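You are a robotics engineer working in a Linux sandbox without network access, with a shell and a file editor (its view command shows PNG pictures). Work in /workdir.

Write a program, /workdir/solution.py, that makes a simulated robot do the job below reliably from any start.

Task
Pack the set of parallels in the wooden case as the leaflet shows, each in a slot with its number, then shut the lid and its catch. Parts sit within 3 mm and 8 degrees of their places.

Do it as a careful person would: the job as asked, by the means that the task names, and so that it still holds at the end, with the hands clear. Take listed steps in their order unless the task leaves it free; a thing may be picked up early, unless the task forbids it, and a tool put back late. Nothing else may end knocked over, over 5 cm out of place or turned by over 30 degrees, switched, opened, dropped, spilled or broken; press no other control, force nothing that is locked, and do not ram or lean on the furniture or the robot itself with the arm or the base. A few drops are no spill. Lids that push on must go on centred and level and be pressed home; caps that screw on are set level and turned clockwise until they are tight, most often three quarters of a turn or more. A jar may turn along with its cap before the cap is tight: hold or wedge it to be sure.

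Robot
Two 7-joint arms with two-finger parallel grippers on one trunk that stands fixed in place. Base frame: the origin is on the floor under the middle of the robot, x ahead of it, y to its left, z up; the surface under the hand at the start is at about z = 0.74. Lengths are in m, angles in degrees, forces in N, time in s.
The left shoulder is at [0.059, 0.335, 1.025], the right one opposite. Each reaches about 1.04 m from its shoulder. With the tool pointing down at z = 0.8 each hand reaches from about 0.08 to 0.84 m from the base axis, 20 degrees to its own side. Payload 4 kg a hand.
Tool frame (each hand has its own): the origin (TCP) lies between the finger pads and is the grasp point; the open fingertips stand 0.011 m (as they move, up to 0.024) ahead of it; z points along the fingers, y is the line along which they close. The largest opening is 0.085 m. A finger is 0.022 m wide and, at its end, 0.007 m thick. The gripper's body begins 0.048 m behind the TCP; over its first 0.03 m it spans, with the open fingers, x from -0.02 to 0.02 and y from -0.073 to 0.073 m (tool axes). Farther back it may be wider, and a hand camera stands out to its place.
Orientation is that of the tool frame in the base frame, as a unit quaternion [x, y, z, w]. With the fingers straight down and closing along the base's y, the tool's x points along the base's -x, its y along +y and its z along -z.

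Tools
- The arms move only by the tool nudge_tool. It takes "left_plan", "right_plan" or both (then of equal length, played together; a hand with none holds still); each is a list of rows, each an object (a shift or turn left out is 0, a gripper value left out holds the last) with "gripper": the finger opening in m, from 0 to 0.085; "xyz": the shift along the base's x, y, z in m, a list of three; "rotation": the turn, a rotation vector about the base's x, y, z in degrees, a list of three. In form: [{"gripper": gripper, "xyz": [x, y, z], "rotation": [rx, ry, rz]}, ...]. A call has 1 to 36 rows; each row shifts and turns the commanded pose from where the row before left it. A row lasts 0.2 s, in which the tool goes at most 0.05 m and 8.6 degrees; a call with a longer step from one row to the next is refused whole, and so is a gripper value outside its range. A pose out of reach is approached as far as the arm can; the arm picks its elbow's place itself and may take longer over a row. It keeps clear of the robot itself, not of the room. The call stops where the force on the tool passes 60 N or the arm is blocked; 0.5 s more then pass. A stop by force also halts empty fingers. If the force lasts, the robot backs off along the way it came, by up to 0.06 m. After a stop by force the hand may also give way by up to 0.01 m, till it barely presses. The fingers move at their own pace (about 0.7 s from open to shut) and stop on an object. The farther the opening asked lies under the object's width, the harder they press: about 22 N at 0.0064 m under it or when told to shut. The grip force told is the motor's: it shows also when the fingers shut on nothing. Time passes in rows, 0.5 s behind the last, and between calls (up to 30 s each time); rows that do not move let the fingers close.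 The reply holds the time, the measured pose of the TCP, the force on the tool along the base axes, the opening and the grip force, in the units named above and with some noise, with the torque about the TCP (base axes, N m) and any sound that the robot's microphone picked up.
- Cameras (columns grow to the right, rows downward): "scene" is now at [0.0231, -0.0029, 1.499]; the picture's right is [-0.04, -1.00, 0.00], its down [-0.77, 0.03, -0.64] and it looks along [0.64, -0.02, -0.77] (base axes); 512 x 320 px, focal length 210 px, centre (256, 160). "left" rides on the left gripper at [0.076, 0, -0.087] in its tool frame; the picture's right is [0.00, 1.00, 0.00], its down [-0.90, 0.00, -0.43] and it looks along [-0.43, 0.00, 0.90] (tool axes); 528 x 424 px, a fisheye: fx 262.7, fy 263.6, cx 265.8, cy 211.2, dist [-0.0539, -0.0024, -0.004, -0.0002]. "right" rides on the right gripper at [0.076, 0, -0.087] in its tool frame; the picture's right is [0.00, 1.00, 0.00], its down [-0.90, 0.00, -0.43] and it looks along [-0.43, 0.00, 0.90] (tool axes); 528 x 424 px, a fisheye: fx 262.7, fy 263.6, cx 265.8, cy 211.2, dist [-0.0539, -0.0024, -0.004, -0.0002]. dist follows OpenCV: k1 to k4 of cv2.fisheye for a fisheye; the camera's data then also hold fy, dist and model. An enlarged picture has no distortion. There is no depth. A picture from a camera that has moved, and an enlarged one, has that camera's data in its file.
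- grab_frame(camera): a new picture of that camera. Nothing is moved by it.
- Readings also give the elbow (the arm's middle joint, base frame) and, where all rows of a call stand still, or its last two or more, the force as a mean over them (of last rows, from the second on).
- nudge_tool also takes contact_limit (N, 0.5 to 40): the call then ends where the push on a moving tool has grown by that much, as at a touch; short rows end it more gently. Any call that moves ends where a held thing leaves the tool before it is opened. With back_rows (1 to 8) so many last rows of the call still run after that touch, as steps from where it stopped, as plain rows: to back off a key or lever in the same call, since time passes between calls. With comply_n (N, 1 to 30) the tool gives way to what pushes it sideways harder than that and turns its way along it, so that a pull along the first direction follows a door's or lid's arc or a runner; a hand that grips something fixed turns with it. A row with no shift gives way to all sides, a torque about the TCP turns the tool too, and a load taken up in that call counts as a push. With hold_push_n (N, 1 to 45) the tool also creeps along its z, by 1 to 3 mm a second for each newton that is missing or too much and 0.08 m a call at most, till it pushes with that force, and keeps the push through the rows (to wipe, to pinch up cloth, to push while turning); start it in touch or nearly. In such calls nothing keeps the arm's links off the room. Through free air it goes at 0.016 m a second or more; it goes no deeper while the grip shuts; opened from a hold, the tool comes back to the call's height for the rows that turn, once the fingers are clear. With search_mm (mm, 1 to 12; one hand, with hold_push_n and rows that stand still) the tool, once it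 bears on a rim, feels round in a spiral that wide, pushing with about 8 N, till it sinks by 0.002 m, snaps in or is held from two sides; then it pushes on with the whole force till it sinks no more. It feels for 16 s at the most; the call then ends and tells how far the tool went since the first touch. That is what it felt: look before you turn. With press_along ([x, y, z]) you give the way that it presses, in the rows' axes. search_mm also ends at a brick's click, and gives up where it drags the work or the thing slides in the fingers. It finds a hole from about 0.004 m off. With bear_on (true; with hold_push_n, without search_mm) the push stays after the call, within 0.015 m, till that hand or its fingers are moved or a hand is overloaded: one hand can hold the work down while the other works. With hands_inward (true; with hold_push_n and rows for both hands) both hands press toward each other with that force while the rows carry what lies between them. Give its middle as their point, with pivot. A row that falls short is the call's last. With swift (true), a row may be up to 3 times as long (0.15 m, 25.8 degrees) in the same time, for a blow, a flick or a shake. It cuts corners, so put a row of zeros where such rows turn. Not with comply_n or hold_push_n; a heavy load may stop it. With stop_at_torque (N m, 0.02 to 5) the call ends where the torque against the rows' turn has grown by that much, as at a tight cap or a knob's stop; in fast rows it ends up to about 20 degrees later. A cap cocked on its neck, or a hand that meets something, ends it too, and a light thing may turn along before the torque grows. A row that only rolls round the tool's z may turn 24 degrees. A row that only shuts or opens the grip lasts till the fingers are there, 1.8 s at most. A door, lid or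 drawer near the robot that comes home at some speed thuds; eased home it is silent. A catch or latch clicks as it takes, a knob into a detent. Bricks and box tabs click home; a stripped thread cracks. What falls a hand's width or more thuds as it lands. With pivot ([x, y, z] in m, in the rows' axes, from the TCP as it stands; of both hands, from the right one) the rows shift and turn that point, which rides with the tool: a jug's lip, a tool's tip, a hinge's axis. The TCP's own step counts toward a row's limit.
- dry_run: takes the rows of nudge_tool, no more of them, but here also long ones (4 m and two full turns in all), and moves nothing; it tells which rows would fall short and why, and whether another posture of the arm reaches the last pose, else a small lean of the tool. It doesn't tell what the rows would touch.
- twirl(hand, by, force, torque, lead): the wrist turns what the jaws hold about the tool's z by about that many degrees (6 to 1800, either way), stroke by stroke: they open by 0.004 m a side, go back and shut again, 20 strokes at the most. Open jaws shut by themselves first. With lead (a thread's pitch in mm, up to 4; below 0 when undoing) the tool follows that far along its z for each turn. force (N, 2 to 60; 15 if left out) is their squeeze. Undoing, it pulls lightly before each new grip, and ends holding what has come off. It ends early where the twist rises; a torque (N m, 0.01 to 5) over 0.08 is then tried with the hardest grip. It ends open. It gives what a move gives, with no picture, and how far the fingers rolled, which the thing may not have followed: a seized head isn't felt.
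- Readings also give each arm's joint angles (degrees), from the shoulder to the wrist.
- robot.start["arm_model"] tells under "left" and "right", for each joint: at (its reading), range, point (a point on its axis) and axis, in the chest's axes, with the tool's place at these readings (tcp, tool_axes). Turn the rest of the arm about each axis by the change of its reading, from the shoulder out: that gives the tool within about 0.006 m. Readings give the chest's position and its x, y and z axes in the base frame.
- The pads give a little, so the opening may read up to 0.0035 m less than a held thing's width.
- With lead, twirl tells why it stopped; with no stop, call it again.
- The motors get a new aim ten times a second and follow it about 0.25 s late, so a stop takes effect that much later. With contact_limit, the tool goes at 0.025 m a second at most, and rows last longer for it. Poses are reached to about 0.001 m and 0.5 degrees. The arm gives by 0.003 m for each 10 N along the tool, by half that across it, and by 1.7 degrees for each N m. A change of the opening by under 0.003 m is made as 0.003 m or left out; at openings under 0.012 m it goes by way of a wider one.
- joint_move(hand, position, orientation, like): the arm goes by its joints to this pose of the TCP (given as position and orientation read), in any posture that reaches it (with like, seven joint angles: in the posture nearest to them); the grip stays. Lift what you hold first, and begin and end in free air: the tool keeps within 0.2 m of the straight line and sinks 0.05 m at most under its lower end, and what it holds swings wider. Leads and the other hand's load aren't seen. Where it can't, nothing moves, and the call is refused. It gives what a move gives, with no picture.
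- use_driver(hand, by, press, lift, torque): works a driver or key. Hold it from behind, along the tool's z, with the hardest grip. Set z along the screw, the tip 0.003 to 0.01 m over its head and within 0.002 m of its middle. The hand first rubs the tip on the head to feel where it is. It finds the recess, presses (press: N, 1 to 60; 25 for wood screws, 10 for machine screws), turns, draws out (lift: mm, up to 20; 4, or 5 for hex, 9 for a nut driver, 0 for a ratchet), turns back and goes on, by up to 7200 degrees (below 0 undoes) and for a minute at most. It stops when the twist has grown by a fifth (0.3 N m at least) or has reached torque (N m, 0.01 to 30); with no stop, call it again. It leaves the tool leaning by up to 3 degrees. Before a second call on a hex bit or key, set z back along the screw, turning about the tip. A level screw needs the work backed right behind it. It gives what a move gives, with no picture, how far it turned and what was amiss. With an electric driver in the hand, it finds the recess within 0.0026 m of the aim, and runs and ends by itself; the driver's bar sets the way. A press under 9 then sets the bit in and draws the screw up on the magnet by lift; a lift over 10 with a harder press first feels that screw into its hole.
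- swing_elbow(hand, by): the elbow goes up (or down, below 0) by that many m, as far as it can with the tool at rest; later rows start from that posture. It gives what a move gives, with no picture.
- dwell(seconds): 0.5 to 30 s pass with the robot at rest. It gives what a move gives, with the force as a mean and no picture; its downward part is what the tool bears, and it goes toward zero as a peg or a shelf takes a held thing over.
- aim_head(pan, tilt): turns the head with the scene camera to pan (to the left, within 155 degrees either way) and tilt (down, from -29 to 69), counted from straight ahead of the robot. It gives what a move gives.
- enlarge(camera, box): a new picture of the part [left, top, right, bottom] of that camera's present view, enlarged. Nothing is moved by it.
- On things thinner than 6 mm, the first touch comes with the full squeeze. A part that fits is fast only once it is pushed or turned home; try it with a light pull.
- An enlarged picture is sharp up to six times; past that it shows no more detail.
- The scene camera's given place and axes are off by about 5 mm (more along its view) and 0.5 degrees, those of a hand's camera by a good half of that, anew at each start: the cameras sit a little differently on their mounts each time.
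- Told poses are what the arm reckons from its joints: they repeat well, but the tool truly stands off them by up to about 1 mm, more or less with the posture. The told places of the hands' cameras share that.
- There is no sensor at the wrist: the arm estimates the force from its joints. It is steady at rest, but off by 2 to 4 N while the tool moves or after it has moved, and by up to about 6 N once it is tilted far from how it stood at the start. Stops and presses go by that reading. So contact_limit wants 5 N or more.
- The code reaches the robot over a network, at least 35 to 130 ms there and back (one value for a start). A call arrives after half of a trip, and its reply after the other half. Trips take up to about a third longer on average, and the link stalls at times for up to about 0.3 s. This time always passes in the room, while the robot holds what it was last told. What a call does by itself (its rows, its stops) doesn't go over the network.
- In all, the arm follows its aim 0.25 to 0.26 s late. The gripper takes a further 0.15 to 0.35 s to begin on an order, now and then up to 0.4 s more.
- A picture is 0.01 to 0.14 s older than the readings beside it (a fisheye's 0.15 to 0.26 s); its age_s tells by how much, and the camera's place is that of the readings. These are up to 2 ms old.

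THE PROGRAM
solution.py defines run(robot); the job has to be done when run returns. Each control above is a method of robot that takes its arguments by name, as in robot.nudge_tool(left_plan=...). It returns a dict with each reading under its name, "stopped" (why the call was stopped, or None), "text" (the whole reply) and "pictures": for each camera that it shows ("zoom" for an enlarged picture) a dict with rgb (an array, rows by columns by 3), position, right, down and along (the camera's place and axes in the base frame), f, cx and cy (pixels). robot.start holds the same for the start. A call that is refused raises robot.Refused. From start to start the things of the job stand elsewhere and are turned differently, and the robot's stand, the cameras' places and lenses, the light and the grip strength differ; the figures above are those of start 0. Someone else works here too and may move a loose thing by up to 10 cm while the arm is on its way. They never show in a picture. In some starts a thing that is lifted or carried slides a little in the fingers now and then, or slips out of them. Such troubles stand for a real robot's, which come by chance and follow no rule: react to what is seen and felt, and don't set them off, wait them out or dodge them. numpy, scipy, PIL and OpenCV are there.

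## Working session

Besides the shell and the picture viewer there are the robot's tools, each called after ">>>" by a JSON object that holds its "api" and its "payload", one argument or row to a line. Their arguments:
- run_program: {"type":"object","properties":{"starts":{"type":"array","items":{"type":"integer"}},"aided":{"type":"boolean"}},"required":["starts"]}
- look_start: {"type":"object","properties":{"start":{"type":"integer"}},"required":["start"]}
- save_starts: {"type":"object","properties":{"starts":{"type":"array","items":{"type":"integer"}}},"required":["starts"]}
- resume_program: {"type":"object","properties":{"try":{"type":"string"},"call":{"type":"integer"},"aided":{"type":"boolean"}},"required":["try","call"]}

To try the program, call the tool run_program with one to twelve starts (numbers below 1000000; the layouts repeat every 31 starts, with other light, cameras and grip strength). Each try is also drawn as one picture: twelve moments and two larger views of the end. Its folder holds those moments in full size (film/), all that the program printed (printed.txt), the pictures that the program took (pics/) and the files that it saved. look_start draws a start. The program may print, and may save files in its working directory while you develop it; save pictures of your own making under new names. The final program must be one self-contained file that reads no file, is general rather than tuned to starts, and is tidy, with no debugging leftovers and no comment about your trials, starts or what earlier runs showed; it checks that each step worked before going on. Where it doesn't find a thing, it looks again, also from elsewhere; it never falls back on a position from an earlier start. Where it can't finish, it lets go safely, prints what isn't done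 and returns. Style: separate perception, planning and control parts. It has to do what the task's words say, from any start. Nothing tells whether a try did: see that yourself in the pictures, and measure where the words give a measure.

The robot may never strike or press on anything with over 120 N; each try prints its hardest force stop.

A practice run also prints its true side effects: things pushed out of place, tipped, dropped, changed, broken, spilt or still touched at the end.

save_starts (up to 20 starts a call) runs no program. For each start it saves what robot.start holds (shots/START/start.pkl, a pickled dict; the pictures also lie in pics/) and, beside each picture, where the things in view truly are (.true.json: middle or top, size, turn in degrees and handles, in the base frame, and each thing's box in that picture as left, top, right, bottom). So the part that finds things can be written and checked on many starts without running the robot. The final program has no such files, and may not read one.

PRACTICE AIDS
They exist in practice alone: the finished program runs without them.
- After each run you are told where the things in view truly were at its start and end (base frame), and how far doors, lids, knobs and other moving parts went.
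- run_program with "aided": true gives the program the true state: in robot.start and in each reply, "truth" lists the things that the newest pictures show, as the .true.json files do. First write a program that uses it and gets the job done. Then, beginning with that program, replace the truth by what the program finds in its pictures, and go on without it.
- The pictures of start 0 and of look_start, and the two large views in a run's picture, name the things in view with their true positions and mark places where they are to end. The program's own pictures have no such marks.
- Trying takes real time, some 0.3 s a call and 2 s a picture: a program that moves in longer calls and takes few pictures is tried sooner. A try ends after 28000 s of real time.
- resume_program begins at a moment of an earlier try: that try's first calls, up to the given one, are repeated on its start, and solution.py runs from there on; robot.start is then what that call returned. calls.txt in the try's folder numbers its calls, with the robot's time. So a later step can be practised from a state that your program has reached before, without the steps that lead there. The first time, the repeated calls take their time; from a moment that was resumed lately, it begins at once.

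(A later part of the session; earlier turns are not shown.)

```bash
cd /workdir && cat src/12_see_parts.py
```

```text
# ---- the bench and the loose parts ----------------------------------------------------
def blobs(mask, least):
    count, labels, stats, _ = cv2.connectedComponentsWithStats(mask.astype(np.uint8))
    return [labels == k for k in range(1, count) if stats[k, cv2.CC_STAT_AREA] >= least]


def footprint(points):
    """The least level rectangle around some points: its frame, length and width."""
    middle, spans, angle = cv2.minAreaRect(points[:, :2].astype(np.float32))
    yaw = wrap((angle + (90 if spans[0] < spans[1] else 0)) * DEG, np.pi)
    return Frame.level(*middle, points[0, 2], yaw), max(spans), min(spans)


def blanked(view, image, boxes):
    """A copy of an image of a view, with zeros where the boxes and the fingers show."""
    image = image.copy()
    for box in list(boxes) + view.fingers:
        pixels = np.clip(view.project(box.points(0.03)), -2000, 2000).astype(np.int32)
        cv2.fillConvexPoly(image, cv2.convexHull(pixels), 0)
    return image


class BenchMap:
    """A picture laid flat on the bench, without the parts of it that some boxes take up."""

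    def __init__(self, view, screens):
        self.view = view
        self.patch = Patch(Frame.level(0.67, 0.0, TABLE_Z), (0.42, 0.66), 1.5 * MM)
        rgb = view.colours(self.patch.points)
        clear = blanked(view, np.ones(view.rgb.shape[:2], np.float32), screens)
        self.seen = (view.sample(clear, self.patch.points) > 0.5) & (rgb.max(axis=-1) > 45)
        self.red, self.blue = np.moveaxis(cv2.blur(hues(rgb), (2, 2)) - view.tint, -1, 0)
        self.green = self.seen & (np.hypot(self.red, self.blue) < 0.13)
        self.light = brightness(rgb) - np.median(brightness(rgb)[self.green])

    def racks(self):
        """The blue racks on the green, each with a mark for how well it shows."""
        blue = ~spread(~spread(self.seen & (self.blue > 0.45), 8), 8)
        for blob in blobs(blue, 4000):
            top = self.view.at_height(self.patch.points[blob], TABLE_Z + RACK_SIZE[2])
            frame, length, width = footprint(top)
            miss = abs(length - RACK_SIZE[0]) + abs(width - RACK_SIZE[1])
            around = spread(blob, 10) & ~spread(blob, 4) & self.seen & (self.blue < 0.4)
            if miss < 0.06 and self.green[around].sum() > 0.4 * around.sum():
                sight = frame.p - self.view.camera.p
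                yield 1 - 10 * miss + 0.3 * np.linalg.norm(sight[:2]) / sight[2], frame

    def top(self):
        """Points of the bench that show green."""
        return self.patch.points[~spread(~self.green, 4)][:, :2]

    def leaflet(self, bench):
        """The two ends of the foot of the leaflet, where it stands on the bench, or None."""
        paper = self.seen & (self.light > 0.25) & (np.hypot(self.red - 0.35, self.blue - 0.08) < 0.2)
        paper &= bench.distance(self.patch.points) < 0
        paper = ~spread(~spread(spread(~spread(~paper, 3), 3), 6), 6)
        sheets = blobs(paper, 2500)
        if not sheets:
            return None
        points = self.patch.points[max(sheets, key=np.sum)]
        foot = points[points[:, 0] < points[:, 0].min() + 0.03]
        return foot.min(axis=0), foot.max(axis=0)


def block_outline(size, eye):
    """The edges of a block that an eye sees; the face that looks at it counts the most."""
    half, faces = np.array(size) / 2, []
    for axis, sign in itertools.product(range(3), (1, -1)):
        spans = np.delete(np.diag(half), axis, axis=0)
        centre = sign * half[axis] * np.eye(3)[axis] - half[2] * UP
        sight = unit(eye - centre)
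        u, v = spans - np.outer(spans @ sight, sight)
        breadth = 2 * np.linalg.norm(np.cross(u, v)) / max(np.linalg.norm(u), np.linalg.norm(v))
        if sign * sight[axis] > 0 and breadth > 1.5 * MM:
            faces.append((sign * sight[axis], sides(centre + rectangle(1, 1)[:, :2] @ spans)))
    lines = {}
    for rank, (_, edges) in enumerate(sorted(faces, key=lambda face: -face[0])):
        for a, b in edges:
            lines.setdefault(tuple((a + b).round(6)), trace([(a, b)], 4 if rank else 12))
    return np.vstack(list(lines.values()))


def bottle_outline(height, eye):
    """The rims and the flanks of the oil bottle that an eye sees."""
    cap, body = BOTTLE.top[0] / 2, BOTTLE.size[0] / 2
    outward = np.array([heading(a * DEG) for a in range(0, 360, 15)])
    parts = []
    for radius, depth, whole in ((cap, 0, eye[2] > 0), (cap, CAP_HEIGHT, False),
                                 (body, BOTTLE_SHOULDER, eye[2] > 0), (body, height, eye[2] < -height)):
        rim = np.stack([radius * outward - depth * UP, np.cross(UP, outward)], axis=1)
        parts.append(rim[whole | (outward @ eye > radius)])
    if np.linalg.norm(eye[:2]) > 0.3 * np.linalg.norm(eye):
        across = unit(np.cross(UP, eye))
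        parts.append(trace([(s * r * across - a * UP, s * r * across - b * UP) for s in (1, -1)
                            for r, a, b in ((cap, 0, CAP_HEIGHT), (body, BOTTLE_SHOULDER, height))], 5))
    return np.vstack(parts)


def fit_part(views, kind, frame, freedom, screens=(), sunk=0.0):
    """A part's frame near the given one, and how clearly it shows there, from 0 to 1.

    The freedom counts in level axes, x heading the way of the part's.
    """
    level, height = Frame.level(*frame.p, frame.yaw), kind.height - sunk
    tilt, eyes = level.inverse() @ frame, [frame.local(view.camera.p) for view in views]
    outlines = [bottle_outline(height, eye) if kind.is_round
                else block_outline((*kind.size[:2], height), eye) for eye in eyes]
    fitted, support = fit_outline(views, [o @ tilt.R.T for o in outlines], level, freedom, screens)
    return fitted @ tilt, support.mean()


def fit_held(view, kind, frame):
    """The frame of a part in the fingers: as it was gripped, slid down or, seldom, turned."""
    fits, pitch = [], 1.2 if kind.is_round else 0.15
    for drop, freedom, doubt in ((0, leeway(0.8, 0.4, 0.3, 0, pitch, 0.2), 0.0),
                                 (5, leeway(0.8, 0.4, 1.4, 0, pitch, 0.2), 0.04),
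                                 (3, leeway(2.0, 0.4, 2.5, 0, 3.0, 0.2), 0.1)):
        fitted, clear = fit_part([view], kind, frame.shifted(-drop * MM * UP), freedom)
        fits.append((clear - doubt, fitted))
    log('  held', [(round(c, 2), show(frame.inverse() @ f)) for c, f in fits])
    clear, fitted = max(fits, key=lambda fit: fit[0])
    return fitted if clear > 0.3 else frame


def is_seated(view, kind, seat, screens):
    """Whether a part shows in its seat, rather than with an end, or all of it, on the rim."""
    lying = [seat, seat.shifted(RECESS_DEPTH * UP)]
    for end in () if kind.is_round else (-1, 1):
        foot = seat([end * kind.size[0] / 2, 0.0, -kind.height])
        lying.append(seat.turned(end * RECESS_DEPTH / kind.size[0] * seat.R[:, 1], foot))
    freedoms = [leeway(0.6, 0.5, 0.3, 0, 0.1, 0.3)] + [leeway(1.5, 0.5, 0.3, 0, 0.1, 0.3)] * 3
    clear = [fit_part([view], kind, frame, freedom, screens, RECESS_DEPTH)[1]
             for frame, freedom in zip(lying, freedoms)]
    log('  seated', np.round(clear, 2))
    return clear[0] > max(0.3, *clear[1:])


def find_parallels(view, rack):
    """For each parallel that stands across a rack, its frame and clearness if of each size."""
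    kind, step = PARALLELS[34], 0.5 * MM
    around = Frame.level(*rack.p[:2], RACK_FLOOR_Z + kind.height, rack.yaw + np.pi / 2)
    fine = Patch(around, np.array(kind.top) / 2 + 4 * MM, step)
    pattern = np.float32((np.abs(fine.xy) < np.array(kind.top) / 2).all(axis=-1))
    places = Patch(around, (12 * MM, RACK_SIZE[0] / 2 + 10 * MM), step)
    flat = view.colours(Patch(around, (fine.count + places.count) * step, step).points).mean(axis=-1)
    scores = cv2.matchTemplate(flat, cv2.GaussianBlur(pattern, (0, 0), 1.0), cv2.TM_CCOEFF_NORMED)
    outline, found = trace(sides(rectangle(*np.array(kind.top) / 2)), 12), []
    while scores.max() > 0.45:
        _, (column, row) = peak(scores)
        scores[max(int(row) - 20, 0):int(row) + 21] = 0
        fits = []
        for kind in PARALLELS.values():
            top = Frame(view.at_height(places.point(column, row), RACK_FLOOR_Z + kind.height), around.R)
            frame, support = fit_outline([view], [outline], top, leeway(2, 0.6, 0, 0, 0, 0.7))
            fits.append((frame, support.mean()))
        if max(clear for _, clear in fits) > 0.45:
            found.append(fits)
    return found


def name_parallels(found):
    """The parts that best explain such fits, with at most a pair of each size."""
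    clear = np.array([[clear for _, clear in fits] for fits in found]).reshape(-1, len(SIZES))
    rows, columns = linear_sum_assignment(np.repeat(clear, 2, axis=1), maximize=True)
    return [Part(PARALLELS[SIZES[k]], found[row][k][0]) for row, k in zip(rows, columns // 2)]


# ---- searching for a part that may lie anyhow -----------------------------------------
def sightings(view, kind, top, screens):
    """Points of the bench where a wide picture has the colour of a kind, with the areas."""
    patch = Patch(Frame(np.r_[top.frame.p[:2], TABLE_Z + 15 * MM]), top.half[:2] + 15 * MM, 1.5 * MM)
    mask = view.sample(blanked(view, view.mask(kind.colours), screens), patch.points) > 0.5
    for blob in blobs(spread(mask, 3), 100):
        solid = blob & ~spread(~mask, 1)
        if solid.sum() > 5:
            yield patch.points[solid].mean(axis=0), (blob & mask).sum() * patch.step ** 2


def frame_along(origin, x):
    """A frame with a given x axis and a level y axis."""
    y = unit(np.cross(UP, x) + 1e-9)
    return Frame(origin, np.array([x, y, np.cross(x, y)]).T)


def gaps(points, boxes):
    return np.min([box.distance(points) for box in boxes], axis=0)


def free_edges(views, length, solids):
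    """Frames on edges of a length that stand free of the known solids, x along them."""
    ends = []
    for a, b in itertools.combinations(views, 2):
        normals = unit(np.cross(b.lines[:, 0], b.lines[:, 1]))
        depths = normals @ (b.camera.p - a.camera.p) / (a.lines @ normals.T)
        ends.append((a.camera.p + a.lines[:, :, None] * depths[..., None]).swapaxes(1, 2).reshape(-1, 2, 3))
    ends = np.vstack(ends)
    middles, spans = ends.mean(axis=1), ends[:, 1] - ends[:, 0]
    sizes = np.linalg.norm(spans, axis=1)
    likely = ((np.abs(middles[:, 2] - TABLE_Z - 0.055) < 0.055) & (np.abs(spans[:, 2]) < 0.6 * sizes)
              & (sizes > 0.25 * length) & (sizes < 1.1 * length))
    likely[likely] = gaps(middles[likely], solids) > 2 * MM
    if not likely.any():
        return []
    middles, ways = middles[likely, None][:30000], unit(spans[likely, None])[:30000]
    points = middles + ways * np.linspace(-length, length, 81)[:, None]
    support = np.mean([view.edges(points, ways) for view in views], axis=0)
    scores = sliding_window_view(support, 45, axis=1) @ np.r_[-2, -2, np.ones(41), -2, -2] / 41
    frames = []
    for k in np.argsort(-scores.max(axis=1))[:400]:
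        middle, way = points[k, scores[k].argmax() + 22], ways[k, 0]
        tips = middle + np.outer([-0.5, 0.5], length * way)
        if len(frames) < 24 and all(np.abs(frame.local(tips)[:, 1:]).max() > 2 * MM for frame in frames):
            frames.append(frame_along(middle, way))
    return frames


def rate_blocks(views, half, middles, axes):
    """How well blocks at many frames show: with clear edges, and with no edge on their faces."""
    total = 0.0
    for view in views:
        eyes = np.einsum('ni,nij->nj', view.camera.p - middles, axes)
        for signs, weight in (((-1, 1), 1.0), ((-0.6, 0, 0.6), -0.5)):
            sums = np.zeros((2, len(middles)))
            for along, out in itertools.permutations(range(3), 2):
                across = 3 - along - out
                if weight < 0 and half[across] < 5 * MM:
                    continue
                for sign, side in itertools.product(signs, (-1, 1)):
                    local = np.zeros((int(half[along] / (5 * MM)) + 1, 3))
                    local[:, along] = np.linspace(-1, 1, len(local) + 2)[1:-1]
                    local[:, across], local[:, out] = sign, side
                    points = middles[:, None] + (local * half) @ axes.transpose(0, 2, 1)
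                    facing = np.clip(side * unit(eyes)[:, out], 0, 0.3)
                    sums += facing * np.array([view.edges(points, axes[:, None, :, along]).sum(axis=1),
                                               np.full(len(middles), len(local))])
            total = total + weight * sums[0] / np.maximum(sums[1], 0.3)
    return total / len(views)


def block_guesses(views, kind, solids, floors):
    """Frames in which the pictures may show a block that is not yet known, the likeliest first."""
    half, guesses = np.array(kind.size) / 2, []
    rolls = turn(np.outer(np.arange(0, 360, 2) * DEG, [1, 0, 0]))
    corners = Box(Frame(np.zeros(3)), half).points(30 * MM)
    for edge, side in itertools.product(free_edges(views, kind.size[0], solids), (-1, 1)):
        axes = edge.R @ rolls
        middles = edge.p - axes @ (half * [0, side, 1])
        points = middles[:, None] + corners @ axes.transpose(0, 2, 1)
        rests = (gaps(points, floors).min(axis=1) > -2.5 * MM) & (gaps(points, solids).min(axis=1) < 5 * MM)
        if rests.any():
            rates = rate_blocks(views, half, middles[rests], axes[rests])
            middle = Frame(middles[rests][rates.argmax()], axes[rests][rates.argmax()])
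            guesses.append((rates.max(), middle @ Frame(half[2] * UP)))
    log('  guesses', np.round(sorted([g[0] for g in guesses])[::-1][:8], 2))
    return [frame for rate, frame in sorted(guesses, key=lambda guess: -guess[0])[:4] if rate > 0.15]


def bottle_guesses(views, near, screens):
    """Frames in which the pictures may show the oil bottle, by its red cap and amber body."""
    def carve(colours, middle, half):
        masks = [blanked(view, view.mask(colours), screens) for view in views]
        patch = Patch(Frame(np.r_[middle[:2], TABLE_Z]), (half, half), 1.5 * MM)
        points = patch.points + np.arange(0, 0.09, 1.5 * MM)[:, None, None, None] * UP
        flat = points.reshape(-1, points.shape[2], 3)
        votes = np.sum([view.sample(mask, flat) > 0.5 for view, mask in zip(views, masks)], axis=0)
        return points, votes.reshape(points.shape[:3])

    points, votes = carve(('cap', 'stone'), near, 0.12)
    fill = uniform_filter(votes ** 2.0, 7) - uniform_filter(votes ** 2.0, 21)
    if fill.max() < 1:
        return []
    cap = points[np.unravel_index(fill.argmax(), fill.shape)]
    cap = points[(np.linalg.norm(points - cap, axis=-1) < 12 * MM) & (votes == votes.max())].mean(axis=0)
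    points, votes = carve(('oil',), cap, 0.04)
    body = points[(np.linalg.norm(points - cap, axis=-1) < 40 * MM) & (votes >= max(votes.max(), 2))]
    ways = [UP] + ([unit(cap - body.mean(axis=0)), unit((cap - body.mean(axis=0)) * [1, 1, 0])] if len(body) else [])
    return [frame_along(cap + CAP_HEIGHT / 2 * way, way) @ Frame(np.zeros(3), turn([0.0, np.pi / 2, 0.0]))
            for way in ways]


def flipped(kind, frame):
    return frame @ Frame(-kind.height * UP, turn([np.pi, 0.0, 0.0]))


def ink_under_top(views, kind, frame):
    """How much print shows where a parallel has its number, just under its top."""
    ink = []
    for view in views:
        face = np.array([0.0, np.sign(frame.local(view.camera.p)[1]) * kind.size[1] / 2, -5 * MM])
        patch = Patch(frame @ Frame(face, turn([np.pi / 2, 0.0, 0.0])), (7 * MM, 1.5 * MM), 0.25 * MM)
        ink.append(brightness(view.colours(patch.points)).std())
    return np.median(ink)


def settled(kind, frame):
    """The frame made level and set on the floor under it, as far as it nearly is so."""
    corners, axis = kind.box(frame).points(), np.abs(frame.R[2]).argmax()
    tilt = np.cross(frame.R[:, axis] * np.sign(frame.R[2, axis]), UP)
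    level = frame.turned(tilt, corners.mean(axis=0))
    if np.linalg.norm(kind.box(level).points() - corners, axis=1).max() > 2 * MM:
        return frame
    rises = FLOORS - kind.box(level).points()[:, 2].min()
    rise = rises[np.abs(rises).argmin()]
    return level.shifted(rise * UP) if abs(rise) < 2 * MM else level


def find_part(views, kind, near, screens, solids, floors):
    """The frame of a part, however it lies, that some close pictures show; or None.

    The solids are all that is known to be there; the floors are the same less their recesses.
    """
    if kind.is_round:
        fits = [fit_part(views, kind, guess, leeway(2, 2, 3, 6, 6, 6), screens)
                for guess in bottle_guesses(views, near, screens)]
    else:
        fits = [fit_part(views, kind, guess, leeway(2, 0.6, 0.6, 2, 0.7, 0.5), screens)
                for guess in block_guesses(views, kind, solids, floors)]
    log('  find', [(round(float(c), 2), f.p.round(3).tolist()) for f, c in fits])
    if kind is STONE:
        fits = [fit for fit in fits if np.mean([view.sample(view.mask(kind.colours), kind.box(fit[0]).points(8 * MM)[None])
                                                for view in views]) > 0.3]
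    frame, clear = max(fits, key=lambda fit: fit[1], default=(None, 0.0))
    if clear < 0.33:
        return None
    if not kind.is_round:
        lying = kind is not STONE and abs(frame.R[2, 2]) < 0.7
        frame = max(frame, flipped(kind, frame), key=lambda f: ink_under_top(views, kind, f) if lying else f.R[2, 2])
    return settled(kind, frame)
```

```bash
cd /workdir && cat src/20_plan.py
```

```text
# ======================================================================================
# Planning
# ======================================================================================
# A pose is [x, y, z, yaw, lean x, lean y]: the TCP, the way the camera stands out from an
# upright tool, and the way and angle by which the fingers then swing out of the vertical.
FINGERS_DOWN = np.diag([1.0, -1.0, -1.0])
CLEARANCE, TRUNK_ROOM = 20 * MM, 0.15


def pose_axes(poses):
    poses = np.atleast_2d(poses)
    zero = np.zeros(len(poses))
    lean = turn(np.c_[poses[:, 5], -poses[:, 4], zero])
    return lean @ turn(np.c_[zero, zero, poses[:, 3]]) @ FINGERS_DOWN


def pose_frame(pose):
    return Frame(np.array(pose[:3]), pose_axes(pose)[0])


def frame_pose(frame, near_yaw):
    along = frame.R[:, 2]
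    lean = along[:2] / np.sinc(np.arccos(np.clip(-along[2], -1, 1)) / np.pi)
    yaw = azimuth(turn([-lean[1], lean[0], 0.0]) @ frame.R[:, 0])
    return np.r_[frame.p, near_yaw + wrap(yaw - near_yaw), lean]


def pose_distance(a, b):
    d = np.asarray(b) - a
    return (np.linalg.norm(d[..., :3], axis=-1) + 0.06 * np.abs(d[..., 3])
            + 0.15 * np.linalg.norm(d[..., 4:], axis=-1))


def between(a, b, step=0.012):
    return np.linspace(a, b, int(pose_distance(a, b) / step) + 2)


def lid_boxes(case, angle):
    """The hollow lid and, last, the hasp that stands out from its front."""
    lid, x, y, z = lid_frame(case, angle), CASE_HALF[0], -LID_LENGTH, LID_DEPTH
    spans = [([-x, y, z - LID_WALL], [x, 0, z]), ([-x, y, 0], [x, y + LID_WALL, z]),
             ([-x, -LID_WALL, 0], [x, 0, z]), ([-x, y, 0], [LID_WALL - x, 0, z]),
             ([x - LID_WALL, y, 0], [x, 0, z]),
             ([-HASP_WIDTH / 2, y - HASP_LENGTH - 3 * MM, 8 * MM], [HASP_WIDTH / 2, y, 30 * MM])]
    return [Box.spanning(lid, low, high) for low, high in spans]


def hand_balls(opening):
    """The gripper, its camera and the wrist as balls [x, y, z, radius] in the tool's frame."""
    g, tip = opening / 2 / MM, tip_reach(opening) / MM
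    balls = []
    for s in (-1, 1):
        for x in (-7.5, 0, 7.5):
            balls += [[x, s * (g + 3.5), tip - z, 3.5] for z in (3.5, 12, 22, 33)]
        balls += [[0, s * (g + 6), tip - z, 8] for z in (13, 23, 33)]
        knuckle = np.array([50 + 0.25 * g, -71 - 0.3 * g])
        for t in np.linspace(0, 1, 6):
            y, z = (1 - t) * np.array([g + 10, tip - 48]) + t * knuckle
            balls += [[x, s * y, z, 12] for x in (-6, 6)]
        balls += [[x, s * (8 + 0.4 * g), -45, 10] for x in (-10, 10)]
        balls += [[50, s * y, -160, 22] for y in (10, 30)]
    balls += [[0, 0, -z, 41] for z in (90, 115, 135)]
    balls += [[0, 0, -z, 48] for z in (170, 200, 230, 260, 290, 315)]
    balls += [[84, 0, -100, 21], [60, 0, -118, 14]]
    return np.array(balls) * MM


def ways_out(tools, distances):
    """Shifts that draw each tool off what it has between its fingers, as steeply as can be."""
    across = np.array([tool.R[:, 1] for tool in tools])
    return unit(UP + 1e-9 - across * across[:, 2:])[:, None] * np.array(distances)[:, None]


class Reach:
    """Where one arm can put its tool, with the elbow held up, and what it would touch there."""

    def __init__(self, shoulder):
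        self.shoulder = np.array(shoulder)

    def outward(self, point):
        return azimuth(np.asarray(point)[..., :3] - self.shoulder)

    def pose(self, frame):
        return frame_pose(frame, self.outward(frame.p))

    def joints(self, poses, axes):
        wrist = poses[:, :3] - WRIST_TO_TCP * axes[:, :, 2]
        span = np.linalg.norm(wrist - self.shoulder, axis=1, keepdims=True)
        along = (wrist - self.shoulder) / span
        foot = np.minimum((UPPER_ARM ** 2 - FOREARM ** 2 + span ** 2) / (2 * span), UPPER_ARM)
        rise = np.sqrt(UPPER_ARM ** 2 - foot ** 2)
        return self.shoulder + foot * along + rise * unit(UP - along * along[:, 2:]), wrist

    def slack(self, poses):
        """The least room to a joint's end; 1 is ample, and below 0 is too near."""
        poses = np.atleast_2d(poses)
        axes = pose_axes(poses)
        elbow, wrist = self.joints(poses, axes)
        x, y, z = np.einsum('ni,nij->jn', unit(wrist - elbow), axes)
        bend, roll = np.arccos(np.clip(z, -1, 1)), np.arctan2(y, x)
        span = np.linalg.norm(wrist - self.shoulder, axis=1)
        wound = np.abs(poses[:, 3] - self.outward(wrist))
        return np.min([(0.724 - span) / 0.03, (span - 0.28) / 0.03, (112 * DEG - bend) / (10 * DEG),
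                       (np.linalg.norm(wrist[:, :2], axis=1) - TRUNK_ROOM) / 0.03,
                       (bend - 15 * DEG) / (10 * DEG), (160 * DEG - np.abs(roll)) / (20 * DEG),
                       (170 * DEG - wound) / (20 * DEG)], axis=0)

    def clearance(self, poses, balls, boxes):
        """The least distance of the hand's balls, and of the arm, from the boxes (to 40 mm)."""
        poses = np.atleast_2d(poses)
        axes = pose_axes(poses)
        elbow, wrist = self.joints(poses, axes)
        share = np.linspace(0, 1, 7)[:, None]
        hand = poses[:, None, :3] + balls[:, :3] @ axes.transpose(0, 2, 1)
        arm = np.concatenate([elbow[:, None] + share * (end - elbow)[:, None]
                              for end in (wrist, self.shoulder)], axis=1)
        least = np.full(len(poses), 40 * MM)
        for points, radii in ((hand, balls[:, 3]), (arm, np.full(arm.shape[1], 55 * MM))):
            middles = points.mean(axis=0)
            sizes = np.linalg.norm(points - middles, axis=-1).max(axis=0) + radii
            for box in boxes:
                near = box.distance(middles) < sizes + 40 * MM
                if near.any():
                    gaps = box.distance(points[:, near]) - radii[near]
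                    least = np.minimum(least, gaps.min(axis=1))
        return least

    def boxes(self, tool, opening):
        """The arm with its tool at a frame, as boxes for the other arm to keep clear of."""
        (elbow,), (wrist,) = self.joints(tool.p[None], tool.R[None])
        spans = np.array([[[-42, -72, -135], [42, 72, -80]], [[40, -22, -132], [106, 22, -78]],
                          [[-48, -52, -360], [73, 52, -135]]]) * MM
        limbs = [Box(frame_along((elbow + end) / 2, unit(end - elbow)),
                     np.array([np.linalg.norm(end - elbow) / 2, 0, 0]) + 55 * MM)
                 for end in (wrist, self.shoulder)]
        return finger_boxes(tool, opening) + [Box.spanning(tool, *span) for span in spans] + limbs

    def leaned(self, pose):
        """The pose with the least lean away from the shoulder that the arm reaches."""
        out = heading(self.outward(pose))[:2]
        poses = np.array([np.r_[pose[:4], lean * DEG * out] for lean in range(0, 50, 5)])
        slack = self.slack(poses)
        return poses[np.argmax(np.minimum(slack, 0.4))]


def find_route(reach, start, goal, balls, boxes):
    """Poses that lead from start to goal clear of the boxes, by a lazily checked roadmap."""
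    ends = np.array([start, goal])
    room = np.minimum(reach.clearance(ends, balls, boxes) - 1.5 * MM, CLEARANCE)
    slack = np.minimum(reach.slack(ends) - 0.15, 0.0)
    nodes, free, random = [start, goal], {}, np.random.default_rng(1)

    def is_free(i, j):
        if (i, j) not in free:
            poses = between(nodes[i], nodes[j])
            near = pose_distance(ends[:, None], poses[None])
            needed = np.minimum((room[:, None] + 0.12 * near).min(axis=0), CLEARANCE)
            least = min([slack[k] for k in (i, j) if k < 2], default=0.0)
            free[i, j] = (reach.slack(poses).min() >= least
                          and np.all(reach.clearance(poses, balls, boxes) >= needed))
        return free[i, j]

    def shortest():
        poses = np.array(nodes)
        to_goal = pose_distance(poses, goal)
        queue, done = [(to_goal[0], 0.0, (0,))], set()
        while queue:
            _, cost, path = heapq.heappop(queue)
            if path[-1] in done or (len(path) > 1 and not is_free(*path[-2:])):
                continue
            if path[-1] == 1:
                return [nodes[k] for k in path[1:]]
            done.add(path[-1])
            costs = cost + pose_distance(poses, nodes[path[-1]]) + 0.03
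            for k in set(range(len(nodes))) - done:
                heapq.heappush(queue, (costs[k] + to_goal[k], costs[k], path + (k,)))
        return None

    if is_free(0, 1):
        return [goal]
    extra = [end + np.r_[0, 0, up, 0, 0, 0] for end in ends for up in (0.03, 0.07, 0.14, 0.25)]
    for spread in (0.08, 0.14, 0.2):
        for _ in range(70):
            pose = start + random.random() * (goal - start)
            pose[:2] += random.normal(0, spread, 2)
            pose[2] = random.uniform(TABLE_Z + 0.12, TABLE_Z + 0.38)
            pose[3] += random.normal(0, 3 * spread)
            extra.append(reach.leaned(pose))
        extra = np.array(extra)
        usable = (reach.slack(extra) > 0) & (reach.clearance(extra, balls, boxes) > CLEARANCE)
        nodes.extend(extra[usable])
        route, extra = shortest(), []
        if route:
            return route
    raise Trouble('no clear way for the arm')


def eyes_over(point, height):
    """Places for a camera about straight over a point, each with a cost."""
    return eyes_around(point, height, [np.zeros(3)]) + [
        (eye, cost + 0.08) for eye, cost in eyes_around(point, height, slant=0.25)]


def eyes_around(point, height, sides=None, slant=0.42):
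    """Places for a camera that looks down on a point at a slant from some sides."""
    sides = [heading(a * DEG) for a in range(0, 360, 60)] if sides is None else sides
    return [(point + more * height * (UP + slant * side), 0.4 * (more - 1))
            for side in sides for more in (1, 1.3, 1.7)]


def vantages(reach, now, points, eyes, balls, boxes, screens, yaws=None):
    """Poses from which the hand's camera looks down on the points, the handiest first."""
    out = reach.outward(points.mean(axis=0))
    yaws = out + np.arange(-150, 151, 30) * DEG if yaws is None else yaws
    marks = np.vstack([points, points.mean(axis=0) + 0.3 * (points - points.mean(axis=0))])
    hidden = [np.any([box.hides(eye, marks) for box in screens], axis=0) for eye, _ in eyes]
    eyes = [(eye, cost + lost.mean()) for (eye, cost), lost in zip(eyes, hidden) if lost[len(points):].mean() < 0.3]
    table = [np.r_[eye, out + wrap(yaw - out), lean * DEG * heading(out)[:2], cost + 0.003 * lean]
             for (eye, cost), yaw, lean in itertools.product(eyes, yaws, range(0, 41, 10))]
    if not table:
        return
    poses, costs = np.array(table)[:, :6], np.array(table)[:, 6]
    axes = pose_axes(poses)
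    rays = unit((points[None] - poses[:, None, :3]) @ (axes @ CAMERA_AXES))
    shown = np.mean((rays[..., 2] > np.cos(52 * DEG)) & (np.abs(rays[..., 1] + 0.24) < 0.42), axis=1)
    poses[:, :3] -= axes @ CAMERA_PLACE
    costs = costs + 0.3 * pose_distance(now, poses) + 0.5 * (1 - shown)
    usable = np.flatnonzero((reach.slack(poses) > 0.2) & (shown > 0.6))
    for k in usable[np.argsort(costs[usable])]:
        if reach.clearance(poses[k], balls, boxes)[0] > CLEARANCE:
            yield poses[k]
```

```bash
cd /workdir && cat src/22_plan_moves.py src/24_plan_case.py
```

```text
# ---- what stands on the bench ---------------------------------------------------------
@dataclass
class Bench:
    top: Box
    racks: list
    leaflets: list
    case: Frame
    parts: list = field(default_factory=list)
    lid: float = LID_OPEN

    def place_case(self, case):
        self.case = case
        for part in self.parts:
            if part.seat is not None:
                part.frame = case @ part.kind.seat(part.seat)

    def with_case_at(self, case):
        bench = replace(self, parts=[replace(part) for part in self.parts])
        bench.place_case(case)
        return bench

    def loose(self, *kinds):
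        return [part for part in self.parts if part.seat is None and (not kinds or part.kind in kinds)]

    def packed(self, kind):
        return [part for part in self.parts if part.seat is not None and part.kind is kind]

    def free_seats(self, kind):
        return sorted(set(range(len(kind.seats))) - {part.seat for part in self.packed(kind)})

    def note(self, kind, frame):
        """Adds a part that was searched for; it may have come to rest in its seat."""
        for seat in self.free_seats(kind):
            place = self.case @ kind.seat(seat)
            ends = np.outer([-0.5, 0.5], [0, 0, 0] if kind.is_round else [kind.size[0], 0, 0])
            misses = [np.abs(like(ends) - place(ends)).max() for like in like_frames(kind, frame)]
            if min(misses) < 2 * MM and frame.R[2, 2] > np.cos(6 * DEG):
                return self.parts.append(Part(kind, place, seat))
        self.parts.append(Part(kind, frame, astray=True))

    def lid_boxes(self):
        return [box.grown(3 * MM) for box in lid_boxes(self.case, self.lid)]

    def screens(self, without=None):
        """What may hide a part from a camera."""
        others = [part.box().grown(MM) for part in self.parts if part is not without]
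        return self.lid_boxes() + self.leaflets + others

    def fixtures(self):
        return [rack_box(rack) for rack in self.racks] + self.leaflets

    def boxes(self, without=None, lid=True, sunk=0.0):
        """Everything that a hand must keep clear of; the case and the racks maybe sunk a little."""
        (x, y, _), edge = self.top.frame.p, self.top.half[1] + 40 * MM
        floor = Frame.level(x, y, TABLE_Z)
        around = [Box.spanning(floor, [-self.top.half[0], -1, -0.2], [1, 1, 0]),
                  Box.spanning(floor, [-self.top.half[0], edge, 0], [1, 1, 0.08]),
                  Box.spanning(floor, [-self.top.half[0], -1, 0], [1, -edge, 0.08])]
        holders = [rack_box(rack.shifted(-sunk * UP)) for rack in self.racks]
        holders.append(case_box(self.case.shifted(-sunk * UP)))
        return (around + holders + self.leaflets + (self.lid_boxes() if lid else [])
                + [part.box() for part in self.parts if part is not without])


def rack_box(rack):
    return Box(rack.shifted(-RACK_SIZE[2] / 2 * UP), RACK_SIZE / 2)


def leaflet_box(low, high):
    """The leaflet, which leans back from its foot, with the stand behind it."""
    foot = Frame(np.array([low[0], low[1], TABLE_Z]), turn([0.0, LEAFLET_LEAN, 0.0]))
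    return Box.spanning(foot, [-6 * MM, -15 * MM, 0], [0.17, high[1] - low[1] + 0.15, LEAFLET_HEIGHT])


def lay_out(views, case):
    """The bench with its racks and leaflet, from wide pictures; the first two may be from anywhere."""
    lid = Box.spanning(lid_frame(case, LID_OPEN), [-CASE_HALF[0], -LID_LENGTH - HASP_LENGTH, 0],
                       [CASE_HALF[0], 0, LID_DEPTH])
    maps = [BenchMap(view, [box.grown(4 * MM) for box in (case_box(case), lid)]) for view in views]
    low, high = np.percentile(np.vstack([m.top() for m in maps[2:]]), [0.2, 99.8], axis=0)
    top, racks = Box.spanning(Frame(np.zeros(3)), np.r_[low, 0], np.r_[high, 2]), []
    for _, rack in sorted((found for m in maps for found in m.racks()), key=lambda found: -found[0]):
        if all(np.linalg.norm(rack.p - other.p) > 0.1 for other in racks):
            racks.append(rack)
    feet = [foot for foot in (m.leaflet(top) for m in maps[2:]) if foot is not None]
    leaflets = [leaflet_box(*max(feet, key=lambda foot: foot[1][1] - foot[0][1]))] if feet else []
    log('LAY', low, high, [r.p for r in racks], feet[:1], case.p, case.yaw / DEG)
    return Bench(top, racks, leaflets, case)


# ---- taking and placing ---------------------------------------------------------------
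LIFT = 27 * MM                      # how far over a loose part the fingers wait and lift it
HOVER, DOOR = 18 * MM, 55 * MM      # how far over its seat a part is looked at, and comes in


@dataclass
class Grip:
    tool: Frame                     # in the part's frame
    width: float
    cost: float

    @property
    def opening(self):
        return min(self.width + (6 if self.width < 8 * MM else 12) * MM, FULL_OPENING)


@dataclass
class Move:
    reach: Reach
    part: Part
    grip: Grip
    start: Frame                    # the part's frame, turned the way in which it is gripped
    goal: Frame
    seat: int
    cost: float
    onward: 'Move' = None           # how the other arm takes the part over at the goal


def cheapest(moves):
    return min((move for move in moves if np.isfinite(move.cost)), key=lambda move: move.cost, default=None)


def pinches(face, width, depth, leans, offsets, cost=0.0):
    """Grips on a face of a part, whose z points out; the tool leans in the plane of its pads."""
    for lean, offset in itertools.product(np.array(leans) * DEG, offsets):
        axes = turn([0.0, -lean, 0.0]) @ FINGERS_DOWN
        corner = FINGER_WIDTH / 2 * abs(np.sin(lean))
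        tip = np.array([offset, 0.0, max(-12 * MM, corner - depth)])
        yield Grip(face @ Frame(tip - tip_reach(width) * axes[:, 2], axes), width,
                   cost + (lean / (30 * DEG)) ** 2 * (1 if lean > 0 else 3) + (offset / (45 * MM)) ** 2)


def offsets_along(kind):
    return [0.0] if kind.is_round else np.array([0, -0.16, 0.16, -0.32, 0.32, -0.44, 0.44]) * kind.size[0]


def top_grips(kind, leans=range(-20, 41, 10), offsets=(0.0,)):
    """Grips in which a part can be put into its seat."""
    depth = CAP_HEIGHT - 3 * MM if kind.is_round else kind.height - RECESS_DEPTH - 1.5 * MM
    grips = list(pinches(Frame(np.zeros(3)), kind.top[1], depth, leans, offsets))
    if kind is STONE:
        grips += pinches(Frame.level(0, 0, 0, np.pi / 2), kind.top[0], depth, leans, [0.0], 0.4)
    return grips


def all_top_grips(kind):
    return top_grips(kind, range(-50, 51, 10), offsets_along(kind))


def side_grips(kind):
    """Grips on a part that lies on its side."""
    _, thickness, height = kind.size
    if kind.is_round:
        face = Frame(np.array([0, thickness / 2, 11 * MM - height]), np.eye(3)[:, [2, 0, 1]])
        face, width, depth = face.shifted([0, -6 * MM, 0]), thickness, 14 * MM
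    else:
        face = Frame(np.array([0, thickness / 2, -height / 2]), turn([-np.pi / 2, 0.0, 0.0]))
        width, depth = height, thickness - 0.7 * MM
    leans = (0, -10, 10) if depth < 5 * MM else (0, -15, 15, 30)
    return [grip for yaw in (0, np.pi)
            for grip in pinches(face @ Frame.level(0, 0, 0, yaw), width, depth, leans, offsets_along(kind))]


def like_frames(kind, frame):
    """The frames in which a part looks just as it does in this one."""
    return [frame @ Frame.level(0, 0, 0, a * DEG) for a in range(0, 360, 30 if kind.is_round else 180)]


def rate(reach, tools, shifts, balls, boxes):
    """A cost for each tool frame; infinite where the arm can't make all the shifts from it."""
    poses = np.array([reach.pose(tool) for tool in tools])
    paths = poses[:, None] + np.concatenate([shifts, 0 * shifts], axis=-1)
    slack = reach.slack(paths.reshape(-1, 6)).reshape(len(tools), -1).min(axis=1)
    costs = np.full(len(tools), np.inf)
    usable = np.flatnonzero((slack > -0.1) & (np.linalg.norm(poses[:, 4:], axis=1) < 70 * DEG))
    if len(usable):
        room = np.min([reach.clearance(poses, balls, boxes) for poses in paths[usable].swapaxes(0, 1)], 0)
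        cost = 0.5 * np.exp(-slack[usable] / 0.4) + np.exp(-np.maximum(room, 0) / (4 * MM))
        wound = np.abs(poses[usable, 3] - reach.outward(poses[usable]))
        costs[usable] = np.where(room > 0, cost + 0.04 * wound, np.inf)
    return costs


def best_turns(reach, kind, frame, grips, boxes, shifts=None):
    """For each grip the cheapest of a frame's likes, as (cost, frame)."""
    frames, best = like_frames(kind, frame), []
    for _, group in itertools.groupby(grips, key=lambda grip: grip.width):
        group = list(group)
        tools = [like @ grip.tool for grip in group for like in frames]
        ways = ways_out(tools, [0, 15 * MM, 30 * MM]) if shifts is None else shifts
        costs = rate(reach, tools, ways, hand_balls(group[0].opening), boxes).reshape(len(group), -1)
        best += [(row.min(), frames[row.argmin()]) for row in costs]
    return best


def takings(reach, bench, part, grips):
    return best_turns(reach, part.kind, part.frame, grips, bench.boxes(without=part))


def door_shift(case, goal):
    """From a seat to where the hand is free to rise, out from under the open lid."""
    return case.R @ np.array([0.0, min(0.0, 48 * MM - case.local(goal.p)[1]), DOOR])


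def placings(reach, bench, part, goal, grips):
    door = door_shift(bench.case, goal) if case_box(bench.case).distance(goal.p) < 0.04 else DOOR * UP
    shifts = np.array([0 * UP, HOVER * UP, (HOVER * UP + door) / 2, door])
    return best_turns(reach, part.kind, goal, grips, bench.boxes(without=part), shifts)


def moves_between(reach, bench, parts, goals, grips):
    """The best move of one arm for each of some like parts to each goal: {seat: frame}."""
    ends = {seat: placings(reach, bench, parts[0], goal, grips) for seat, goal in goals.items()}
    for part in parts:
        starts = takings(reach, bench, part, grips)
        far = abs(part.frame.p[1] - reach.shoulder[1])
        for seat, end in ends.items():
            move = cheapest(Move(reach, part, grip, start, goal, seat, grip.cost + take + place + far)
                            for grip, (take, start), (place, goal) in zip(grips, starts, end))
            if move is not None:
                yield move


def seat_goals(bench, kind):
    return {seat: bench.case @ kind.seat(seat) for seat in bench.free_seats(kind)}


def plan_moves(reaches, bench, parts, grips):
    """The cheapest moves that bring some like parts, or one of them, into free seats."""
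    goals = seat_goals(bench, parts[0].kind)
    moves = [move for reach in reaches for move in moves_between(reach, bench, parts, goals, grips)]
    for count in range(min(len(parts), len(goals)), 0, -1):
        sets = [some for some in itertools.combinations(moves, count)
                if len({move.part for move in some}) == len({move.seat for move in some}) == count]
        if sets:
            return list(min(sets, key=lambda some: sum(move.cost for move in some)))
    return []


def go_straight(reaches, bench, kind):
    """Whether all loose parts of a kind can be brought straight to their seats."""
    parts = bench.loose(kind)
    return not parts or len(plan_moves(reaches, bench, parts, top_grips(kind))) == len(parts)


def free_spots(bench, part, lying=False):
    """Frames in which to stand or lay a part on the bench, the handiest first."""
    boxes, kind = bench.boxes(without=part)[1:], part.kind
    spots = np.array([[x, y, TABLE_Z + 10 * MM]
                      for x in np.arange(0.42, 0.8, 0.04) for y in np.arange(-0.48, 0.49, 0.04)])
    spots = spots[(bench.top.distance(spots) < -55 * MM) & (gaps(spots, boxes) > 65 * MM)]
    spots = sorted(spots, key=lambda p: np.linalg.norm(p - part.frame.p) + 2 * abs(p[0] - 0.5))
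    rest = Frame(kind.size[1] / 2 * UP, turn([np.pi / 2, 0.0, 0.0])) if lying else Frame(kind.height * UP)
    return [Frame.level(*spot[:2], TABLE_Z, yaw * DEG) @ rest for spot in spots for yaw in (0, 90, 180, 270)]


def plan_relay(reaches, bench, part):
    """A move to a free place on the bench, for a part that can't go straight into the case."""
    grips = all_top_grips(part.kind)
    able = [reach for reach in reaches if np.isfinite(min(cost for cost, _ in takings(reach, bench, part, grips)))]
    for goal in free_spots(bench, part)[:24] if able else []:
        later = replace(bench, parts=[p for p in bench.parts if p is not part] + [Part(part.kind, goal)])
        if plan_moves(reaches, later, later.parts[-1:], top_grips(part.kind)):
            move = cheapest(m for reach in able for m in moves_between(reach, bench, [part], {None: goal}, grips))
            if move is not None:
                return move
    return None


def meeting_frames(bench, part):
    """Frames in the air for a part that one hand holds by its side and the other by its top."""
    places = [[x, y, TABLE_Z + z] for x in (0.44, 0.52, 0.6) for y in (-0.2, -0.1, 0, 0.1, 0.2)
              for z in (0.1, 0.15, 0.22, 0.3, 0.38)]
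    places = np.array(places)[gaps(np.array(places), bench.boxes(without=part)) > 75 * MM]
    return [Frame.level(*place, yaw * DEG) @ Frame(np.zeros(3), turn([45 * DEG, 0.0, 0.0]))
            for place in places for yaw in (-60, -30, 0, 30, 60, 120, 150, 180, 210, 240)]


def plan_onward(taker, bench, move):
    """The same move ended in the air, with the way in which another arm takes over there."""
    part, kind, boxes = move.part, move.part.kind, bench.boxes(without=move.part)
    frames, grips = meeting_frames(bench, part), top_grips(kind, [0, 20], offsets_along(kind)[:5])
    ends = {seat: placings(taker, bench, part, goal, grips) for seat, goal in seat_goals(bench, kind).items()}

    def costs(reach, grip):
        tools = [frame @ grip.tool for frame in frames]
        return rate(reach, tools, ways_out(tools, [0, 40 * MM]), hand_balls(grip.opening), boxes)

    back = replace(grips[0], tool=Frame.level(0, 0, 0, np.pi) @ grips[0].tool)
    rough = (costs(move.reach, move.grip) + np.minimum(costs(taker, grips[0]), costs(taker, back))
             + [3 * (frame.p[2] - TABLE_Z) + np.linalg.norm(frame.p - part.frame.p) for frame in frames])
    for k in np.argsort(rough)[:min(6, np.isfinite(rough).sum())]:
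        giver = move.reach.boxes(frames[k] @ move.grip.tool, move.grip.opening)
        starts = best_turns(taker, kind, frames[k], grips, boxes + giver)
        onward = cheapest(Move(taker, part, grip, start, goal, seat, grip.cost + 2 * take + place)
                          for seat, end in ends.items()
                          for grip, (take, start), (place, goal) in zip(grips, starts, end))
        if onward is not None:
            return replace(move, goal=frames[k], cost=move.cost + rough[k] + onward.cost, onward=onward)
    return None


def plan_handover(reaches, bench, part):
    """A move that rights a lying part: one hand lifts it, and the other takes it by its top."""
    grips, plans = side_grips(part.kind), []
    for giver, taker in (reaches, reaches[::-1]):
        moves = [Move(giver, part, grip, start, None, None, grip.cost + cost)
                 for grip, (cost, start) in zip(grips, takings(giver, bench, part, grips)) if np.isfinite(cost)]
        plans += [plan_onward(taker, bench, move) for move in sorted(moves, key=lambda move: move.cost)[:4]]
    return cheapest(plan for plan in plans if plan is not None)


def plan_next(reaches, bench, kind):
    """Moves, any of which may be the next, toward packing a kind; stray parts come first."""
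    loose = bench.loose(kind)
    for parts in [[part] for part in loose if part.astray] + [[part for part in loose if not part.astray]]:
        for grips in (top_grips(kind), all_top_grips(kind)) if parts else ():
            moves = plan_moves(reaches, bench, parts, grips)
            if moves:
                return moves
        for part, plan in itertools.product(parts, (plan_relay, plan_handover)):
            move = plan(reaches, bench, part)
            if move is not None:
                return [move]
    raise Trouble(f'the {kind.name} is out of reach')


# ---- the lid, the catch and the place of the case -------------------------------------
HASP_GAP = HASP_WIDTH + 16 * MM     # how far the fingers open around the hasp


def pinch_on_hasp(case, side, lid, lean):
    """The tool with its pads on the hasp's edges, and its wrist leaning toward the hinge."""
    axes = case.R @ turn([-lean, 0.0, 0.0]) @ turn(side * np.pi / 2 * UP) @ FINGERS_DOWN
    point = hasp_frame(case, lid, min(HASP_OPEN + (LID_OPEN - lid) / 2, HASP_STOP))([0.0, -28 * MM, 0.0])
    return Frame(point - (tip_reach(HASP_WIDTH) - 9 * MM) * axes[:, 2], axes)


def path_cost(reach, tools, opening, boxes_along):
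    """A cost for a path of tool frames; infinite where it is out of reach or not clear."""
    poses = np.array([reach.pose(tool) for tool in tools])
    slack, balls = reach.slack(poses).min(), hand_balls(opening)
    if slack < 0:
        return np.inf
    room = min(reach.clearance(pose, balls, boxes)[0] for pose, boxes in zip(poses, boxes_along))
    return np.exp(-slack / 0.4) + np.exp(-room / (4 * MM)) if room > 0 else np.inf


def plan_lid(reaches, bench):
    """An arm and the tool frames by which it lowers the lid by its hasp; or None.

    The lid turns farther than a hand can turn with it, so the hasp pivots between the pads.
    """
    fixed, plans = bench.boxes(lid=False), []
    angles = np.r_[np.linspace(LID_OPEN, 8 * DEG, 25), np.linspace(7, -1, 26) * DEG]
    for reach, side, first, last in itertools.product(
            reaches, (-1, 1), np.arange(-50, 71, 10) * DEG, np.arange(-50, 21, 10) * DEG):
        if last <= first:
            states = np.c_[angles, last + (first - last) * angles / LID_OPEN]
            some = states[[0, 5, 10, 15, 20, 25, 47]]
            cost = path_cost(reach, [pinch_on_hasp(bench.case, side, *state) for state in some], HASP_GAP,
                             (fixed + lid_boxes(bench.case, angle)[:-1] for angle, _ in some))
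            plans.append((cost + 0.2 * (first ** 2 + last ** 2) + 0.1 * (last - first), reach, side, states))
    cost, reach, side, states = min(plans, key=lambda plan: plan[0])
    tools = [pinch_on_hasp(bench.case, side, *state) for state in states]
    log(plan=('lid', round(cost, 2), reach.shoulder[1], [round(np.arctan2(-t.R[:, 2] @ bench.case.R[:, 1], -t.R[2, 2]) / DEG) for t in tools[::50]]))
    return None if np.isinf(cost) else (reach, tools)


def finger_on_hasp(case, axes, hasp):
    """The shut fingers with an edge of their tips on the outside of the hasp."""
    edge = hasp_frame(case, 0.0, hasp)([0.0, -24 * MM, 2 * MM])
    inward = axes[:, 0] * np.sign(axes[:, 0] @ case.R[:, 1])
    return Frame(edge - FINGER_WIDTH / 2 * inward - tip_reach(0.0) * axes[:, 2], axes)


def plan_catch(reaches, bench):
    """An arm and the tool frames by which it folds the hasp down and presses it home; or None."""
    boxes, plans = bench.boxes(lid=False) + lid_boxes(bench.case, 0.0)[:-1], []
    for reach, side, tilt, lean in itertools.product(
            reaches, (-1, 1), np.arange(-40, 41, 10) * DEG, np.array([3, 8, 20]) * DEG):
        axes = bench.case.R @ turn([lean, 0.0, 0.0]) @ turn([0.0, tilt, 0.0]) @ turn(side * np.pi / 2 * UP) @ FINGERS_DOWN
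        tools = [finger_on_hasp(bench.case, axes, hasp * DEG) for hasp in range(110, -11, -10)]
        cost = path_cost(reach, tools[:-1:11] + tools[6:7], 0.0, itertools.repeat(boxes))
        plans.append((cost + tilt ** 2 + lean, reach, tools))
    cost, reach, tools = min(plans, key=lambda plan: plan[0])
    log(plan=('catch', round(cost, 2), reach.shoulder[1], (bench.case.R.T @ tools[0].R[:, 2]).round(2)))
    return None if np.isinf(cost) else (reach, tools)


def is_workable(reaches, bench):
    """Whether the arms reach all that is left to do at the case where it stands."""
    packed = replace(bench, parts=[])
    return (plan_lid(reaches, packed) is not None and plan_catch(reaches, packed) is not None
            and all(go_straight(reaches, bench, PARALLELS[size]) for size in (SIZES[0], SIZES[-1])))


def plan_case_shifts(reaches, bench):
    """Shifts of the case, one after the other, that bring it within easy reach; maybe none."""
    things = bench.fixtures() + [part.box() for part in bench.loose()]
    foot = case_box(bench.case).points(0.015)
    shell = np.vstack([foot, lid_boxes(bench.case, LID_OPEN)[2].points(0.015)])
    least = min([12 * MM] + [box.distance(shell).min() for box in things])

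    def is_clear(legs):
        stops = np.cumsum([0 * UP] + legs, axis=0)
        swept = np.concatenate([shell + np.linspace(a, b, 8)[:, None] for a, b in zip(stops, stops[1:])])
        return (min(box.distance(swept).min() for box in things) >= least
                and bench.top.distance(foot + stops[-1]).max() < 0)

    shifts = [np.array([-x, y, 0.0]) for x in np.arange(0, 0.25, 0.025) for y in np.arange(-2, 3) * 0.025]
    for spare, shift in itertools.product((20 * MM, 0.0), sorted(shifts, key=np.linalg.norm)):
        ways = [[shift]] + [[shift * [share, 1, 0], shift * [1 - share, 0, 0]] for share in (0.6, 0.3, 0)]
        legs = next(filter(is_clear, ways), None) if shift.any() else []
        if legs is not None and is_workable(reaches, bench.with_case_at(bench.case.shifted(shift + [spare, 0, 0]))):
            return legs
    return []


def plan_drag(reaches, bench, shift):
    """The move that shifts the case with the seated oilstone for a handle, or None."""
    stone, grips, moves = bench.packed(STONE)[0], top_grips(STONE), []
    later = bench.with_case_at(bench.case.shifted(shift))
    for reach in reaches:
        for grip, (cost, start) in zip(grips, takings(reach, bench, stone, grips)):
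            goal = start.shifted(shift)
            cost += rate(reach, [goal @ grip.tool], np.outer([0, LIFT], UP), hand_balls(grip.opening),
                         later.boxes(without=later.packed(STONE)[0]))[0]
            moves.append(Move(reach, stone, grip, start, goal, stone.seat, cost + grip.cost))
    return cheapest(moves)
```

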